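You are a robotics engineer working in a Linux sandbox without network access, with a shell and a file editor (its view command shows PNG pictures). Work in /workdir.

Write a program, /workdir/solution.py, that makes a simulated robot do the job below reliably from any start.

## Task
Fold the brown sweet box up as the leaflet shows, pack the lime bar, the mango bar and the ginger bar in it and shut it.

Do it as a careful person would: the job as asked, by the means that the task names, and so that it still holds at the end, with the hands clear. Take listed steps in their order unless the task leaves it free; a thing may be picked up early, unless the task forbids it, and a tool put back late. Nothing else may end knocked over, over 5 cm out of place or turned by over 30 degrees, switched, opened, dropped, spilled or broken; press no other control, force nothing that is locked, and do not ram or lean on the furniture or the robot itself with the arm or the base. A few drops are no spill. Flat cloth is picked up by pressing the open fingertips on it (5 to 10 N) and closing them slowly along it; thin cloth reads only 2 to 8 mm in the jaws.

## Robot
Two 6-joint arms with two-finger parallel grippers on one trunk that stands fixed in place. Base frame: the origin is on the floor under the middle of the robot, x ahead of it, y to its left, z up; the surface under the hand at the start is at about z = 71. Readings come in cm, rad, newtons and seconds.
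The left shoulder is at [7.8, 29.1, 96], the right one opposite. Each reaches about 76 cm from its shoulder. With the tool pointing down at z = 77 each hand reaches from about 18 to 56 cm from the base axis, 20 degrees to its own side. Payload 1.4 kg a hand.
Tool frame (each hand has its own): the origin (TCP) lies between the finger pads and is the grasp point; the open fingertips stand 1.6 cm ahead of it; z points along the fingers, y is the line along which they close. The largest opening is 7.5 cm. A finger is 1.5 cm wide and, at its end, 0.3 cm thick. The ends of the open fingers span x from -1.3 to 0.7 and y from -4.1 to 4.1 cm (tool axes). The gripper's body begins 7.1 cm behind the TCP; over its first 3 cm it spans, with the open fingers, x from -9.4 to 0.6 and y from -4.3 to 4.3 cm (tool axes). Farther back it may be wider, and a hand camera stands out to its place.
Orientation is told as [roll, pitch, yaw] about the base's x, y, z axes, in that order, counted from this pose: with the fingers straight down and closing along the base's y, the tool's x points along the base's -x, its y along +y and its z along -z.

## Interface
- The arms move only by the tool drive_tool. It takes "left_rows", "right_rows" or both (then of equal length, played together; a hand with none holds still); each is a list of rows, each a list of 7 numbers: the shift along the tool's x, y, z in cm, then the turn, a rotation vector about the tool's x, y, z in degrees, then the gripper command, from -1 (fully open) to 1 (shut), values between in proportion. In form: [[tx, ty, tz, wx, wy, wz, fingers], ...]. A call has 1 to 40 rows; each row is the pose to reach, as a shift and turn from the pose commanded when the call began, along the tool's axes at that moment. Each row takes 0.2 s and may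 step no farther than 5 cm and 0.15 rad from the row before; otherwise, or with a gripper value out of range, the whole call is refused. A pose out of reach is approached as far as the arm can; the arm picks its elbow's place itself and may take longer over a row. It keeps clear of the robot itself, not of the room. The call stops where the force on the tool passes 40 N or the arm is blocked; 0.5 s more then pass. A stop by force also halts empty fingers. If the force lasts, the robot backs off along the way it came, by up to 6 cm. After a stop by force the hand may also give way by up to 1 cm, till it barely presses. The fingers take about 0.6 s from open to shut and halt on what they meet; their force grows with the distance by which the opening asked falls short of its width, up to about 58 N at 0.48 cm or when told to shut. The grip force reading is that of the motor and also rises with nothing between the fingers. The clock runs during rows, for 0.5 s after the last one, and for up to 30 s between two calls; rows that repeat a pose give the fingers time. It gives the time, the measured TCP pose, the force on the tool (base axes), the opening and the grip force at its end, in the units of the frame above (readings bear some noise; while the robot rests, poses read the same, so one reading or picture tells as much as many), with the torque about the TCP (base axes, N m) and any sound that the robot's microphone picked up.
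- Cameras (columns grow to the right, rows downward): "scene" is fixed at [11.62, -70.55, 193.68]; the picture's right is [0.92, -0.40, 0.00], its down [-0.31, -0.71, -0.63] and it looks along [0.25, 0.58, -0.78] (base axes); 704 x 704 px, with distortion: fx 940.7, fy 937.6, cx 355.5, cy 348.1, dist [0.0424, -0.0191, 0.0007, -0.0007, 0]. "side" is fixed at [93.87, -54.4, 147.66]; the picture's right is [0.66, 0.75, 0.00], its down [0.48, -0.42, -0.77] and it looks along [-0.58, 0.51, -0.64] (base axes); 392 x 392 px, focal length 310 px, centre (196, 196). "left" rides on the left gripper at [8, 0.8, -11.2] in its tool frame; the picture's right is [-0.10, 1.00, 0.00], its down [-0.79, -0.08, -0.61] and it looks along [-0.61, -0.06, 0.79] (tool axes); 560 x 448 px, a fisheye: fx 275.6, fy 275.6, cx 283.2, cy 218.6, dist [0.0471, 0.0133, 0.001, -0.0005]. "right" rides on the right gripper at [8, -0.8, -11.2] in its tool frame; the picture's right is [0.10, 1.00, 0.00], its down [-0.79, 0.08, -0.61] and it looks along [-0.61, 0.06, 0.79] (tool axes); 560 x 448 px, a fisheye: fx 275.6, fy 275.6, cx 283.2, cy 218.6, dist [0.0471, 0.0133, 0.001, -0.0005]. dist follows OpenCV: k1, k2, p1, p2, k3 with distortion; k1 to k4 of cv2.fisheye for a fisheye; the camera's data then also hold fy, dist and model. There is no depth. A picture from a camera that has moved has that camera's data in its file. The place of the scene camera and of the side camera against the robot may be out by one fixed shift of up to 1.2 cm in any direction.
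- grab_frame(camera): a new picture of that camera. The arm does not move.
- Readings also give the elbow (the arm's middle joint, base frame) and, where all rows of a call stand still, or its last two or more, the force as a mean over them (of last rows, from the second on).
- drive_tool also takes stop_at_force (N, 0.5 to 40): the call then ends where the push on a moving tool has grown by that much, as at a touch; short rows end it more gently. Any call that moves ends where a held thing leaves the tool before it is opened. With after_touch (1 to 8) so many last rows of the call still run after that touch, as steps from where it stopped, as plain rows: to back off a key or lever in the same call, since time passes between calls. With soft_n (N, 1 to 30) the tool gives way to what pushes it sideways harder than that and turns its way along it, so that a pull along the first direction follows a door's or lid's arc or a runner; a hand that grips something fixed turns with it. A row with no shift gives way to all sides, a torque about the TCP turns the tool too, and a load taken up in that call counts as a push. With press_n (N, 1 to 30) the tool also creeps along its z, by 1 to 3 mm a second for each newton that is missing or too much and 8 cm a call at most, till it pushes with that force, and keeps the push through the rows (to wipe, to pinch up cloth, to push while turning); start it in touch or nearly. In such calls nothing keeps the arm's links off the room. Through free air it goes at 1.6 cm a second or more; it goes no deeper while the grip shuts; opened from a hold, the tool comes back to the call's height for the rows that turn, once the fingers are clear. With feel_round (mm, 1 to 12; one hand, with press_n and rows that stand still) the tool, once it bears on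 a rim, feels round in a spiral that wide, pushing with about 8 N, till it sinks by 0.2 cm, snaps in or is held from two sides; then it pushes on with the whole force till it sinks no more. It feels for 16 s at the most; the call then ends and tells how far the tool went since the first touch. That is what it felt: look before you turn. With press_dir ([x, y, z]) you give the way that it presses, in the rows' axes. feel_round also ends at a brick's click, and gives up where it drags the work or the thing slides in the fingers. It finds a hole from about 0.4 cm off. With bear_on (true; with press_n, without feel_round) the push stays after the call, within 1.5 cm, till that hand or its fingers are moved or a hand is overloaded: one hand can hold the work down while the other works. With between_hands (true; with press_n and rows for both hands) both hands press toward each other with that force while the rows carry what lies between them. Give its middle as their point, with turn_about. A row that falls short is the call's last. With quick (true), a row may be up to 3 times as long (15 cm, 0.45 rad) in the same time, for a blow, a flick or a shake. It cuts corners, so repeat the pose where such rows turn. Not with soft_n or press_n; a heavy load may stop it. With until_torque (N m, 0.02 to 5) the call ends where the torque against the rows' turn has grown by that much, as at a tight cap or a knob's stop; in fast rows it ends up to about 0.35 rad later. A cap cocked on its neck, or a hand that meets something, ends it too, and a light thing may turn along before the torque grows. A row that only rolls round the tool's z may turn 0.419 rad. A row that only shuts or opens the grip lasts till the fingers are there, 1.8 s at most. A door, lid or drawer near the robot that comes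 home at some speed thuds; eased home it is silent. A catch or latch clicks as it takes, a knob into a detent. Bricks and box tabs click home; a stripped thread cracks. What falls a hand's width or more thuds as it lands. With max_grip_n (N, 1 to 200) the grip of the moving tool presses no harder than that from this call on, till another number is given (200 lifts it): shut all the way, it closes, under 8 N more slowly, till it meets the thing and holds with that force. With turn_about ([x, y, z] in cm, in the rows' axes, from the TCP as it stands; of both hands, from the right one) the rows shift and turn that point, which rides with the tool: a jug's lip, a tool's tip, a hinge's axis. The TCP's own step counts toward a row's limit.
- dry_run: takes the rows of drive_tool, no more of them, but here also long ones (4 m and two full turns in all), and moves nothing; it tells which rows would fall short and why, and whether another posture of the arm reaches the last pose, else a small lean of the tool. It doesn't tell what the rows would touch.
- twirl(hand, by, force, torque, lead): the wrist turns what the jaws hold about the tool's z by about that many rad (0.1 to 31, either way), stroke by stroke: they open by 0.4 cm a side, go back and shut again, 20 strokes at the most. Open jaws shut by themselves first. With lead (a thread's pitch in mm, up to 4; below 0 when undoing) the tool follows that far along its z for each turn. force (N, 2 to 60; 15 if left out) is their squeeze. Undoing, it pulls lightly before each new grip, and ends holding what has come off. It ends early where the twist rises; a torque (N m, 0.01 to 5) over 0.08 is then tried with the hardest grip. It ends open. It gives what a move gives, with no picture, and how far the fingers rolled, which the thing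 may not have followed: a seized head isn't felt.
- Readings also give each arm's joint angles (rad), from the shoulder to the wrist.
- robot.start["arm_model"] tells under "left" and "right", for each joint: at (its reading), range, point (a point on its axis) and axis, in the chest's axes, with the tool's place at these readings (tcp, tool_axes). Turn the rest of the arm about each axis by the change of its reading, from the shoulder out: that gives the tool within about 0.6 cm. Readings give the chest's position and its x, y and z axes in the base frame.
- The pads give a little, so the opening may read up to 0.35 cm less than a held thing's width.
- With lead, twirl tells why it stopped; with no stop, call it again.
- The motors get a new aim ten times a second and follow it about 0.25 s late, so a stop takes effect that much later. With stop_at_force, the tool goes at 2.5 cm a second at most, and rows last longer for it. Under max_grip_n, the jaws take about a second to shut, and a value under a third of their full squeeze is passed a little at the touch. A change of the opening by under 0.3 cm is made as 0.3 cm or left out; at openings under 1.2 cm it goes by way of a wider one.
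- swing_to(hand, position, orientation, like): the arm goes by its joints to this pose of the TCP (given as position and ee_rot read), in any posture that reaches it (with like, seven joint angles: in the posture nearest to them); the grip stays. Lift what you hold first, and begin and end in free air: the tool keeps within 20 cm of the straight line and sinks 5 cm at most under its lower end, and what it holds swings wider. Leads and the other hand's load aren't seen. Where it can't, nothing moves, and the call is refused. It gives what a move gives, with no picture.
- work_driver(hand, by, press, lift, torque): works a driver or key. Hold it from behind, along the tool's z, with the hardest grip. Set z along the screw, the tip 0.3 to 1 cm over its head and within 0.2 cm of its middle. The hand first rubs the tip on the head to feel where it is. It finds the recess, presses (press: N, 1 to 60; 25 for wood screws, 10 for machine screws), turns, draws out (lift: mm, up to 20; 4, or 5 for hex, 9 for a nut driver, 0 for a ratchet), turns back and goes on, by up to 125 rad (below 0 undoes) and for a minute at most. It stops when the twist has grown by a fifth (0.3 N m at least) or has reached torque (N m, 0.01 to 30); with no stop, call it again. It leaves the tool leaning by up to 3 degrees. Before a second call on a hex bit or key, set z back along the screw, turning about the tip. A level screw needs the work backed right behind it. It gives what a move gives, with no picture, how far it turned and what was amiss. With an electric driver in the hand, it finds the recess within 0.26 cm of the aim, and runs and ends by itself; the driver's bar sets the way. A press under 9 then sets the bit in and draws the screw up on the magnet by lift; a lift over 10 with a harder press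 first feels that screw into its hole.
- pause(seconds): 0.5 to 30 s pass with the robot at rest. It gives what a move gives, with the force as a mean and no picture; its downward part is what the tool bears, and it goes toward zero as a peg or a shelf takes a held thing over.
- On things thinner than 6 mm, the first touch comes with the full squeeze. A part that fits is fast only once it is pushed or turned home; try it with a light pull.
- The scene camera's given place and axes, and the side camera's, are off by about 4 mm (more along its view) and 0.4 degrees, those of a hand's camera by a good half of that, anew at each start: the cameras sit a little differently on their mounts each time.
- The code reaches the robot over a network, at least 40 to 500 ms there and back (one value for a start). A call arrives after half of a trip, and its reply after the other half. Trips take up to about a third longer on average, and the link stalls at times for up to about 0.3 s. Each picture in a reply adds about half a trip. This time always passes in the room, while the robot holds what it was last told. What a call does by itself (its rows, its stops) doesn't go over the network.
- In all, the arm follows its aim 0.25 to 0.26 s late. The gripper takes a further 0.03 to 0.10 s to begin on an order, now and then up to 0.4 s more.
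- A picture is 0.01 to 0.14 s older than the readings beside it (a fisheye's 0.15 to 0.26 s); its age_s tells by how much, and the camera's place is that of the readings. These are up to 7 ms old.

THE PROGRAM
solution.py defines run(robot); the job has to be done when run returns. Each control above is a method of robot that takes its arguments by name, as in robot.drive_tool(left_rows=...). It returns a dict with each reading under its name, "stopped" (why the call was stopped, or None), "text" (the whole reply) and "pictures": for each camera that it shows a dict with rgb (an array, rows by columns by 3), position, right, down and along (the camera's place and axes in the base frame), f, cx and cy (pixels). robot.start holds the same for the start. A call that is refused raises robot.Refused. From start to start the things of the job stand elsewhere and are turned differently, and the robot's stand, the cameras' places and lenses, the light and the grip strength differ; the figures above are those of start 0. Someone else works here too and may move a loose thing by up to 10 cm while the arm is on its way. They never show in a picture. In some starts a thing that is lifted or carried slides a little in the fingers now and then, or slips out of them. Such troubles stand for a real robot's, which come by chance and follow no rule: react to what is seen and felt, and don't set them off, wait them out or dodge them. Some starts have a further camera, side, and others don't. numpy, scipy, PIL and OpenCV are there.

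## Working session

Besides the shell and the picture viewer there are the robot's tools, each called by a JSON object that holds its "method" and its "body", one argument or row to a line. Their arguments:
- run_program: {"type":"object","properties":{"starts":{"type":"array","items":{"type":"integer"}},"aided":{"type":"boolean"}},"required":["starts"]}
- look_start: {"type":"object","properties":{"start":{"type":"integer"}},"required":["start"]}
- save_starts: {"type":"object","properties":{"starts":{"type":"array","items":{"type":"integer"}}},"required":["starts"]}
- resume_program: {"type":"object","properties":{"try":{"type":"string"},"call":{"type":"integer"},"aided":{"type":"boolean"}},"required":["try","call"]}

Start 0 reads:
time_s: 0.0
left_position: [29.7, 15.42, 98.24]
left_ee_rot: [0.0, -0.001, 0.0]
left_wrist_force: [-0.2, -0.5, 0.2]
left_torque: [-0.01, -0.03, -0.04]
left_finger_gap: 7.49
left_gripper_force: 0.1
left_joint angles: [0.48, 0.168, 0.0, 1.634, 1.339, 1.573, 0.48]
left_elbow: [11.7, 26.99, 121.98]
right_position: [26.95, -45.54, 96.41]
right_ee_rot: [-0.014, 0.0, -0.007]
right_wrist_force: [0.7, -0.1, 0.7]
right_torque: [-0.02, -0.01, -0.02]
right_finger_gap: 7.49
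right_gripper_force: 0.2
right_joint angles: [-0.543, 0.091, 0.0, 1.792, 1.251, 1.583, -0.538]
right_elbow: [9.78, -32.31, 122.3]
chest position: [0.01, 0.03, 95.99]
chest axes: [[1.0, -0.0002, 0.0], [0.0002, 1.0, 0.0], [0.0, 0.0, 1.0]]
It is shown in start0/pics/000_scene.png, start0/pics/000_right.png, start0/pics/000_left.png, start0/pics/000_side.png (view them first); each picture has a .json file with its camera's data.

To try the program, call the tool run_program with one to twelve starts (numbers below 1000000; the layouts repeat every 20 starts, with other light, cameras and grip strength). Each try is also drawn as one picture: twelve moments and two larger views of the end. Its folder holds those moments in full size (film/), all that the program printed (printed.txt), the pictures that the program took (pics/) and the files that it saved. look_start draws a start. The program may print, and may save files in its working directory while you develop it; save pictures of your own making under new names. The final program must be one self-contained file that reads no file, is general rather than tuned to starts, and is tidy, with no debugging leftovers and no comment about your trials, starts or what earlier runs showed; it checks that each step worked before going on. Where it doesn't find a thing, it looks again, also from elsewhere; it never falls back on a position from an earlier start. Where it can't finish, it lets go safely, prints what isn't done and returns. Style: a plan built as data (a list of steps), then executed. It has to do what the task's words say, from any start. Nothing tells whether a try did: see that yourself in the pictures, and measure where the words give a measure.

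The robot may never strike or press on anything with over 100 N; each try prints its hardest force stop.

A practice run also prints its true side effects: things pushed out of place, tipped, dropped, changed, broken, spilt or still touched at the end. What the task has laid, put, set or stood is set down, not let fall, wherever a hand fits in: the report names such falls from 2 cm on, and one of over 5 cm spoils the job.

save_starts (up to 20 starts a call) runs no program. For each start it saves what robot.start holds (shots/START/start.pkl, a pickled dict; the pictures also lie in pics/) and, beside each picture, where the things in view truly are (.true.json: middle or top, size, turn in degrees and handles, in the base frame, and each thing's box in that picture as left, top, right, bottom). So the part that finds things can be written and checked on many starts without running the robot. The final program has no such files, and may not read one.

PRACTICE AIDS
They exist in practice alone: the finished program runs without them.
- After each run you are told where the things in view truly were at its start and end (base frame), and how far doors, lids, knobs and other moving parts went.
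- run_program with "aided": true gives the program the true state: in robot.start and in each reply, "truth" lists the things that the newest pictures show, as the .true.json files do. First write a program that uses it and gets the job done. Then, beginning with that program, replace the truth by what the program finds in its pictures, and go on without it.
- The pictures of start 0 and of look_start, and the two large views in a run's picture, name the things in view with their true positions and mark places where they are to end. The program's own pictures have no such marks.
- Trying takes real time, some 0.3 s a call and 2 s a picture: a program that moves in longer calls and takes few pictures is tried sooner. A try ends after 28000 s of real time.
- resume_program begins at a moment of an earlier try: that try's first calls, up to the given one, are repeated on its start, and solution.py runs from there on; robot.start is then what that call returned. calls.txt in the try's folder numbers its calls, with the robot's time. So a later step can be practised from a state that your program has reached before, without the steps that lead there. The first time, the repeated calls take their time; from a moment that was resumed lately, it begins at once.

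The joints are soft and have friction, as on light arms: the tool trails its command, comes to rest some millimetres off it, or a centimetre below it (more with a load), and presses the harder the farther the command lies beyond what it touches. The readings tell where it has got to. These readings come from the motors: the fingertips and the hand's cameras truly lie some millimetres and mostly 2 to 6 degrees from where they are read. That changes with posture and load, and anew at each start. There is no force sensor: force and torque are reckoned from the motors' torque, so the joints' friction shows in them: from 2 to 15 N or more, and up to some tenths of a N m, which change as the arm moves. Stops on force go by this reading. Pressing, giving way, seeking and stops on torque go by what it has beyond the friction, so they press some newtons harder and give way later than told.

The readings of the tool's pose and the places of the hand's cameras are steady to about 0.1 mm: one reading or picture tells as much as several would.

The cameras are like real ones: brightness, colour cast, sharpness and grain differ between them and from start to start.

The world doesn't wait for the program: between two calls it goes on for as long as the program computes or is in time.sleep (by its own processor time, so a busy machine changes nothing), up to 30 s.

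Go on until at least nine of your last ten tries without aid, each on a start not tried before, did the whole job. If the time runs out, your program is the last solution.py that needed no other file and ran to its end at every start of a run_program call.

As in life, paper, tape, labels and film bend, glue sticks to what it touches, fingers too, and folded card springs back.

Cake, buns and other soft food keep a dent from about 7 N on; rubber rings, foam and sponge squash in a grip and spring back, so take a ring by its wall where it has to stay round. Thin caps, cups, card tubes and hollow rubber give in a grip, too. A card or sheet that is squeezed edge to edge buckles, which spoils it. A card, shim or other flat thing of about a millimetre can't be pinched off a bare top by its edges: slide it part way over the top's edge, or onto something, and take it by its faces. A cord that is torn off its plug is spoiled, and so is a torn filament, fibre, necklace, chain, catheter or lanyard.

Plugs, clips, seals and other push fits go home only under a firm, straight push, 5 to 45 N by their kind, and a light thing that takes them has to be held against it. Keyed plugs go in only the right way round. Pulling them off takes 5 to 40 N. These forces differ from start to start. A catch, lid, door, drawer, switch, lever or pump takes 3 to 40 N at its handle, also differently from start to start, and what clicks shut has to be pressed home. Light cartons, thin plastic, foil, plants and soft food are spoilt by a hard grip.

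```bash
cd /workdir; ls -laR . | head -50; nproc; free -g; python3 -c "import numpy, scipy, cv2, PIL; print(numpy.__version__, scipy.__version__, cv2.__version__, PIL.__version__)"; python3 --version; pip list 2>/dev/null
```

```text
.:
total 16
drwxr-xr-x  4 agent agent 4096 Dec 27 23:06 .
drwxr-xr-x 22 root  root  4096 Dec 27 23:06 ..
drwxr-xr-x  2 agent agent 4096 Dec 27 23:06 pics
drwxr-xr-x  3 agent agent 4096 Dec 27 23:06 start0

./pics:
total 8
drwxr-xr-x 2 agent agent 4096 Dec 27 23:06 .
drwxr-xr-x 4 agent agent 4096 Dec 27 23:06 ..

./start0:
total 12
drwxr-xr-x 3 agent agent 4096 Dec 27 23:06 .
drwxr-xr-x 4 agent agent 4096 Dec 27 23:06 ..
drwxr-xr-x 2 agent agent 4096 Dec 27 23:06 pics

./start0/pics:
total 1580
drwxr-xr-x 2 agent agent   4096 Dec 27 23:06 .
drwxr-xr-x 3 agent agent   4096 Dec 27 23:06 ..
-rw-r--r-- 1 agent agent    271 Jan  1  1970 000_left.json
-rw-r--r-- 1 agent agent 342089 Jan  1  1970 000_left.png
-rw-r--r-- 1 agent agent    273 Jan  1  1970 000_right.json
-rw-r--r-- 1 agent agent 375271 Jan  1  1970 000_right.png
-rw-r--r-- 1 agent agent    275 Jan  1  1970 000_scene.json
-rw-r--r-- 1 agent agent 635439 Jan  1  1970 000_scene.png
-rw-r--r-- 1 agent agent    193 Jan  1  1970 000_side.json
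-rw-r--r-- 1 agent agent 232272 Jan  1  1970 000_side.png
2
               total        used        free      shared  buff/cache   available
Mem:               3           0           3           0           0           3
Swap:              0           0           0
2.3.5 1.16.1 4.12.0 12.3.0
Python 3.13.15
```

View /workdir/start0/pics/000_scene.png

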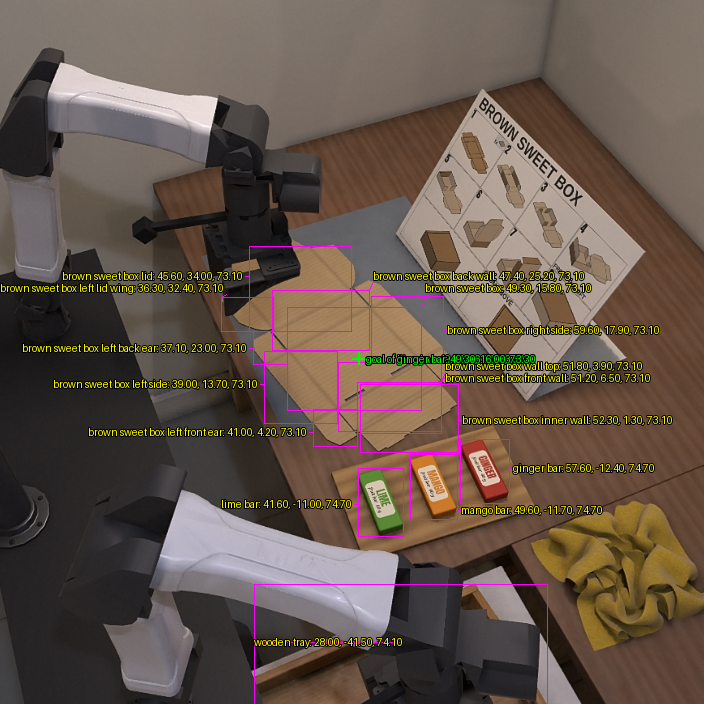

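View /workdir/start0/pics/000_right.png

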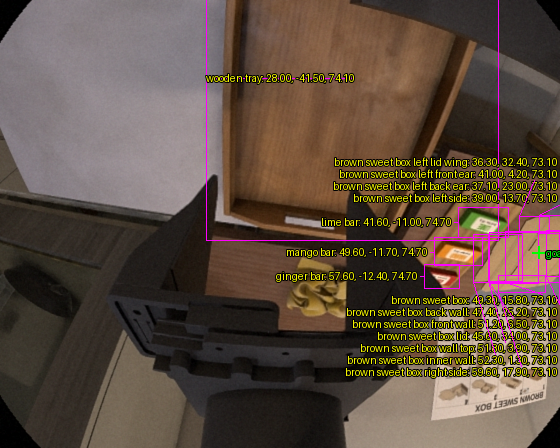

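View /workdir/start0/pics/000_left.png

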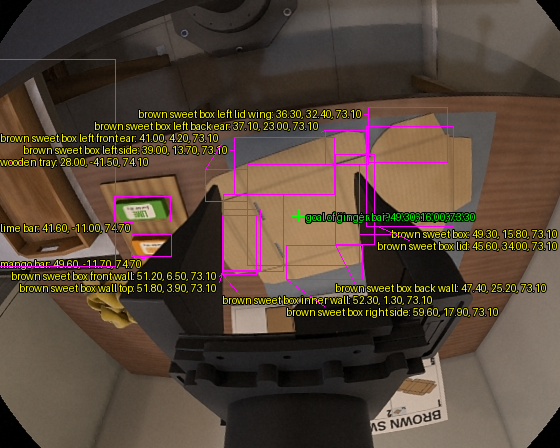

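View /workdir/start0/pics/000_side.png

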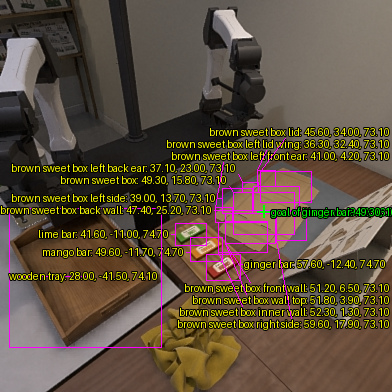

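{"method": "save_starts", "body": {
  "starts": [0,1,2,3,4,5,6,7,8,9,10,11,12,13,14,15,16,17,18,19]
}}

```text
shots/0: start.pkl, pics/000_scene.true.json, pics/000_right.true.json, pics/000_left.true.json, pics/000_side.true.json
shots/1: start.pkl, pics/000_scene.true.json, pics/000_right.true.json, pics/000_left.true.json, pics/000_side.true.json
shots/2: start.pkl, pics/000_scene.true.json, pics/000_right.true.json, pics/000_left.true.json, pics/000_side.true.json
shots/3: start.pkl, pics/000_scene.true.json, pics/000_right.true.json, pics/000_left.true.json, pics/000_side.true.json
shots/4: start.pkl, pics/000_scene.true.json, pics/000_right.true.json, pics/000_left.true.json, pics/000_side.true.json
shots/5: start.pkl, pics/000_scene.true.json, pics/000_right.true.json, pics/000_left.true.json, pics/000_side.true.json
shots/6: start.pkl, pics/000_scene.true.json, pics/000_right.true.json, pics/000_left.true.json, pics/000_side.true.json
shots/7: start.pkl, pics/000_scene.true.json, pics/000_right.true.json, pics/000_left.true.json, pics/000_side.true.json
shots/8: start.pkl, pics/000_scene.true.json, pics/000_right.true.json, pics/000_left.true.json, pics/000_side.true.json
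shots/9: start.pkl, pics/000_scene.true.json, pics/000_right.true.json, pics/000_left.true.json, pics/000_side.true.json
shots/10: start.pkl, pics/000_scene.true.json, pics/000_right.true.json, pics/000_left.true.json, pics/000_side.true.json
shots/11: start.pkl, pics/000_scene.true.json, pics/000_right.true.json, pics/000_left.true.json, pics/000_side.true.json
shots/12: start.pkl, pics/000_scene.true.json, pics/000_right.true.json, pics/000_left.true.json, pics/000_side.true.json
shots/13: start.pkl, pics/000_scene.true.json, pics/000_right.true.json, pics/000_left.true.json, pics/000_side.true.json
shots/14: start.pkl, pics/000_scene.true.json, pics/000_right.true.json, pics/000_left.true.json, pics/000_side.true.json
shots/15: start.pkl, pics/000_scene.true.json, pics/000_right.true.json, pics/000_left.true.json, pics/000_side.true.json
shots/16: start.pkl, pics/000_scene.true.json, pics/000_right.true.json, pics/000_left.true.json, pics/000_side.true.json
shots/17: start.pkl, pics/000_scene.true.json, pics/000_right.true.json, pics/000_left.true.json, pics/000_side.true.json
shots/18: start.pkl, pics/000_scene.true.json, pics/000_right.true.json, pics/000_left.true.json, pics/000_side.true.json
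shots/19: start.pkl, pics/000_scene.true.json, pics/000_right.true.json, pics/000_left.true.json, pics/000_side.true.json
```

```bash
cd /workdir; cat start0/pics/*.json
```

```text
{"position": [21.73, 16.07, 109.32], "right": [0.099, 0.9951, 0.0018], "down": [0.7858, -0.0793, 0.6135], "along": [0.6106, -0.0593, -0.7897], "f": 275.6, "cx": 283.2, "cy": 218.6, "fy": 275.6, "dist": [0.0471, 0.0133, 0.001, -0.0005], "model": "fisheye", "age_s": 0.186}{"position": [19.02, -46.24, 107.67], "right": [-0.0898, 0.9959, -0.0136], "down": [0.7879, 0.0793, 0.6106], "along": [0.6092, 0.0441, -0.7918], "f": 275.6, "cx": 283.2, "cy": 218.6, "fy": 275.6, "dist": [0.0471, 0.0133, 0.001, -0.0005], "model": "fisheye", "age_s": 0.192}{"position": [11.62, -70.55, 193.68], "right": [0.9179, -0.3969, 0.0], "down": [-0.3085, -0.7135, -0.629], "along": [0.2496, 0.5774, -0.7774], "f": 940.7, "cx": 355.5, "cy": 348.1, "fy": 937.6, "dist": [0.0424, -0.0191, 0.0007, -0.0007, 0], "model": "radial", "age_s": 0.102}{"position": [93.87, -54.4, 147.66], "right": [0.6605, 0.7508, 0.0], "down": [0.4805, -0.4227, -0.7684], "along": [-0.5769, 0.5075, -0.64], "f": 309.7, "cx": 196.0, "cy": 196.0, "age_s": 0.082}
```

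```bash
cd /workdir; ls shots/0/pics; cat shots/0/pics/000_scene.true.json; echo; python3 -c "
import pickle
d=pickle.load(open('shots/0/start.pkl','rb'))
for k,v in d.items():
    if k=='pictures':
        for c,p in v.items(): print(c,{a:(b.shape if hasattr(b,'shape') else b) for a,b in p.items()})
    else: print(k,':',v)
"
```

```text
000_left.json
000_left.png
000_left.true.json
000_right.json
000_right.png
000_right.true.json
000_scene.json
000_scene.png
000_scene.true.json
000_side.json
000_side.png
000_side.true.json
{"time_s": 0.0, "things": [{"name": "brown sweet box", "centre": [49.3, 15.8, 73.1], "size": [16.3, 14.3, 0.3], "yaw": 12.0, "tilt": 0, "foot_top_z": [73.0, 73.3], "box": [287, 307, 421, 410]}, {"name": "lime bar", "centre": [41.6, -11.0, 74.7], "size": [9.6, 3.6, 1.7], "yaw": -95.0, "tilt": 0, "foot_top_z": [73.9, 75.6], "box": [358, 468, 403, 536]}, {"name": "brown sweet box inside", "top": [49.3, 16.0, 73.3], "size": [13.6, 10.6], "yaw": 12.0}, {"name": "mango bar", "centre": [49.6, -11.7, 74.7], "size": [9.6, 3.6, 1.7], "yaw": -95.0, "tilt": 0, "foot_top_z": [73.9, 75.6], "box": [410, 454, 457, 519]}, {"name": "ginger bar", "centre": [57.6, -12.4, 74.7], "size": [9.6, 3.6, 1.7], "yaw": -95.0, "tilt": 0, "foot_top_z": [73.9, 75.6], "box": [460, 439, 509, 503]}, {"name": "wooden tray", "centre": [28.0, -41.5, 74.1], "size": [40.0, 28.0, 6.2], "yaw": 0.0, "tilt": 0, "foot_top_z": [71.0, 77.2], "handles": [[8.5, -41.5, 76.6], [47.4, -41.5, 76.6]], "box": [254, 584, 547, 706]}, {"name": "brown sweet box left side", "centre": [39.0, 13.7, 73.1], "moves": "turns", "axis": [-0.2, 0.98, 0.0], "pivot": [41.3, 14.2, 73.1], "now": -0.0, "shut_open": [90.0, 0.0], "box": [264, 351, 337, 423]}, {"name": "brown sweet box left back ear", "centre": [37.1, 23.0, 73.1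], "handles": [[37.7, 25.1, 73.1]], "moves": "turns", "axis": [0.98, 0.2, 0.0], "pivot": [37.6, 20.4, 73.1], "now": 0.0, "shut_open": [90.0, 0.0], "box": [253, 331, 287, 364]}, {"name": "brown sweet box left front ear", "centre": [41.0, 4.2, 73.1], "handles": [[42.4, 2.1, 73.1]], "moves": "turns", "axis": [-0.98, -0.2, 0.0], "pivot": [40.3, 7.0, 73.1], "now": -0.0, "shut_open": [90.0, 0.0], "box": [313, 409, 357, 446]}, {"name": "brown sweet box left lid wing", "centre": [36.3, 32.4, 73.1], "handles": [[34.7, 33.2, 73.1]], "moves": "turns", "axis": [-0.2, 0.98, 0.0], "pivot": [38.0, 32.4, 73.1], "now": 0.0, "shut_open": [90.0, 0.0], "box": [221, 297, 273, 331]}, {"name": "brown sweet box back wall", "centre": [47.4, 25.2, 73.1], "moves": "turns", "axis": [0.98, 0.2, 0.0], "pivot": [47.9, 22.8, 73.1], "now": -0.0, "shut_open": [90.0, 0.0], "box": [272, 290, 369, 350]}, {"name": "brown sweet box front wall", "centre": [51.2, 6.5, 73.1], "moves": "turns", "axis": [-0.98, -0.2, 0.0], "pivot": [50.7, 8.8, 73.1], "now": -0.0, "shut_open": [90.0, 0.0], "box": [338, 362, 441, 431]}, {"name": "brown sweet box lid", "centre": [45.6, 34.0, 73.1], "moves": "turns", "axis": [0.98, 0.2, 0.0], "pivot": [46.9, 27.4, 73.1], "now": 0.0, "shut_open": [90.0, 0.0], "box": [249, 246, 351, 331]}, {"name": "brown sweet box wall top", "centre": [51.8, 3.9, 73.1], "moves": "turns", "axis": [-0.98, -0.2, 0.0], "pivot": [51.7, 4.2, 73.1], "now": -0.0, "shut_open": [90.0, 0.0], "box": [357, 382, 441, 433]}, {"name": "brown sweet box inner wall", "centre": [52.3, 1.3, 73.1], "handles": [[52.6, -0.2, 73.1]], "moves": "turns", "axis": [-0.98, -0.2, 0.0], "pivot": [51.8, 3.5, 73.1], "now": 0.0, "shut_open": [90.0, 0.0], "box": [360, 384, 458, 452]}, {"name": "brown sweet box right side", "centre": [59.6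, 17.9, 73.1], "moves": "turns", "axis": [0.2, -0.98, 0.0], "pivot": [57.3, 17.5, 73.1], "now": -0.0, "shut_open": [90.0, 0.0], "box": [371, 296, 443, 361]}]}
stopped : None
text : time_s: 0.0
left_position: [29.7, 15.42, 98.24]
left_ee_rot: [0.0, -0.001, 0.0]
left_wrist_force: [-0.2, -0.5, 0.2]
left_torque: [-0.01, -0.03, -0.04]
left_finger_gap: 7.49
left_gripper_force: 0.1
left_joint angles: [0.48, 0.168, 0.0, 1.634, 1.339, 1.573, 0.48]
left_elbow: [11.7, 26.99, 121.98]
right_position: [26.95, -45.54, 96.41]
right_ee_rot: [-0.014, 0.0, -0.007]
right_wrist_force: [0.7, -0.1, 0.7]
right_torque: [-0.02, -0.01, -0.02]
right_finger_gap: 7.49
right_gripper_force: 0.2
right_joint angles: [-0.543, 0.091, 0.0, 1.792, 1.251, 1.583, -0.538]
right_elbow: [9.78, -32.31, 122.3]
chest position: [0.01, 0.03, 95.99]
chest axes: [[1.0, -0.0002, 0.0], [0.0002, 1.0, 0.0], [0.0, 0.0, 1.0]]
time_s : 0.0
left_position : [29.7, 15.42, 98.24]
left_ee_rot : [0.0, -0.001, 0.0]
left_wrist_force : [-0.2, -0.5, 0.2]
left_torque : [-0.01, -0.03, -0.04]
left_finger_gap : 7.49
left_gripper_force : 0.1
left_joint angles : [0.48, 0.168, 0.0, 1.634, 1.339, 1.573, 0.48]
left_elbow : [11.7, 26.99, 121.98]
right_position : [26.95, -45.54, 96.41]
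right_ee_rot : [-0.014, 0.0, -0.007]
right_wrist_force : [0.7, -0.1, 0.7]
right_torque : [-0.02, -0.01, -0.02]
right_finger_gap : 7.49
right_gripper_force : 0.2
right_joint angles : [-0.543, 0.091, 0.0, 1.792, 1.251, 1.583, -0.538]
right_elbow : [9.78, -32.31, 122.3]
chest position : [0.01, 0.03, 95.99]
chest axes : [[1.0, -0.0002, 0.0], [0.0002, 1.0, 0.0], [0.0, 0.0, 1.0]]
scene {'position': (3,), 'right': (3,), 'down': (3,), 'along': (3,), 'f': 940.7, 'cx': 355.5, 'cy': 348.1, 'fy': 937.6, 'dist': (5,), 'model': 'radial', 'age_s': 0.102, 'rgb': (704, 704, 3)}
right {'position': (3,), 'right': (3,), 'down': (3,), 'along': (3,), 'f': 275.6, 'cx': 283.2, 'cy': 218.6, 'fy': 275.6, 'dist': (4,), 'model': 'fisheye', 'age_s': 0.192, 'rgb': (448, 560, 3)}
left {'position': (3,), 'right': (3,), 'down': (3,), 'along': (3,), 'f': 275.6, 'cx': 283.2, 'cy': 218.6, 'fy': 275.6, 'dist': (4,), 'model': 'fisheye', 'age_s': 0.186, 'rgb': (448, 560, 3)}
side {'position': (3,), 'right': (3,), 'down': (3,), 'along': (3,), 'f': 309.7, 'cx': 196.0, 'cy': 196.0, 'age_s': 0.082, 'rgb': (392, 392, 3)}
arm_model : {'left': {'at': [0.47997, 0.1672, 0.0, 1.63345, 1.33919, 1.57254, 0.47979], 'range': [[-2.58309, 3.01942], [-1.53589, 2.05949], [0.0, 0.0], [0.03491, 3.05433], [-1.53589, 1.53589], [0.03491, 3.10669], [-2.05949, 2.05949]], 'point': [[6.0, 30.0, -4.09], [7.77, 29.07, 0.0], [7.77, 29.07, 0.0], [11.67, 27.04, 26.03], [34.04, 15.4, 26.29], [37.56, 13.57, 18.9], [34.06, 15.4, 15.36]], 'axis': [[0.0, 0.0, -1.0], [0.4618, 0.887, 0.0], [0.0, 0.0, 0.0], [0.4618, 0.887, 0.0], [0.4618, 0.887, 0.0], [0.887, -0.4618, 0.0017], [-0.0023, -0.0008, 1.0]], 'slides': [False, False, False, False, False, False, False], 'tcp': [29.7, 15.41, 2.25], 'tool_axes': [[-1.0, 0.0002, -0.0023], [0.0002, 1.0, 0.0008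], [0.0023, 0.0008, -1.0]]}, 'right': {'at': [-0.54315, 0.09146, 0.0, 1.7921, 1.25088, 1.58319, -0.53669], 'range': [[-2.58309, 3.01942], [-1.53589, 2.05949], [0.0, 0.0], [0.03491, 3.05433], [-1.53589, 1.53589], [0.03491, 3.10669], [-2.05949, 2.05949]], 'point': [[6.0, -30.0, -4.09], [7.71, -31.03, 0.0], [7.71, -31.03, 0.0], [9.78, -32.28, 26.29], [31.31, -45.28, 24.46], [34.74, -47.35, 17.09], [31.36, -45.36, 13.53]], 'axis': [[0.0, 0.0, 1.0], [0.5168, 0.8561, 0.0], [0.0, 0.0, 0.0], [0.5168, 0.8561, 0.0], [0.5168, 0.8561, 0.0], [-0.8561, 0.5168, -0.0072], [-0.0002, -0.0143, -0.9999]], 'slides': [False, False, False, False, False, False, False], 'tcp': [26.96, -45.52, 0.43], 'tool_axes': [[-1.0, 0.0065, 0.0001], [0.0065, 0.9999, -0.0143], [-0.0002, -0.0143, -0.9999]]}}
```

```bash
cd /workdir; mkdir -p v; python3 -c "
from PIL import Image
ims=[Image.open(f'shots/{i}/pics/000_scene.png') for i in range(20)]
print([i.size for i in ims])
for k in range(4):
    W=Image.new('RGB',(704*3,704*2))
    for j in range(6):
        if k*6+j<20: W.paste(ims[k*6+j],((j%3)*704,(j//3)*704))
    W.save(f'v/scenes{k}.png')
ims[0].crop((200,70,680,570)).resize((1440,1500),Image.LANCZOS).save('v/s0.png')
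"
```

```text
[(704, 704), (704, 704), (704, 704), (704, 704), (704, 704), (704, 704), (704, 704), (704, 704), (704, 704), (704, 704), (704, 704), (704, 704), (704, 704), (704, 704), (704, 704), (704, 704), (704, 704), (704, 704), (704, 704), (704, 704)]
```

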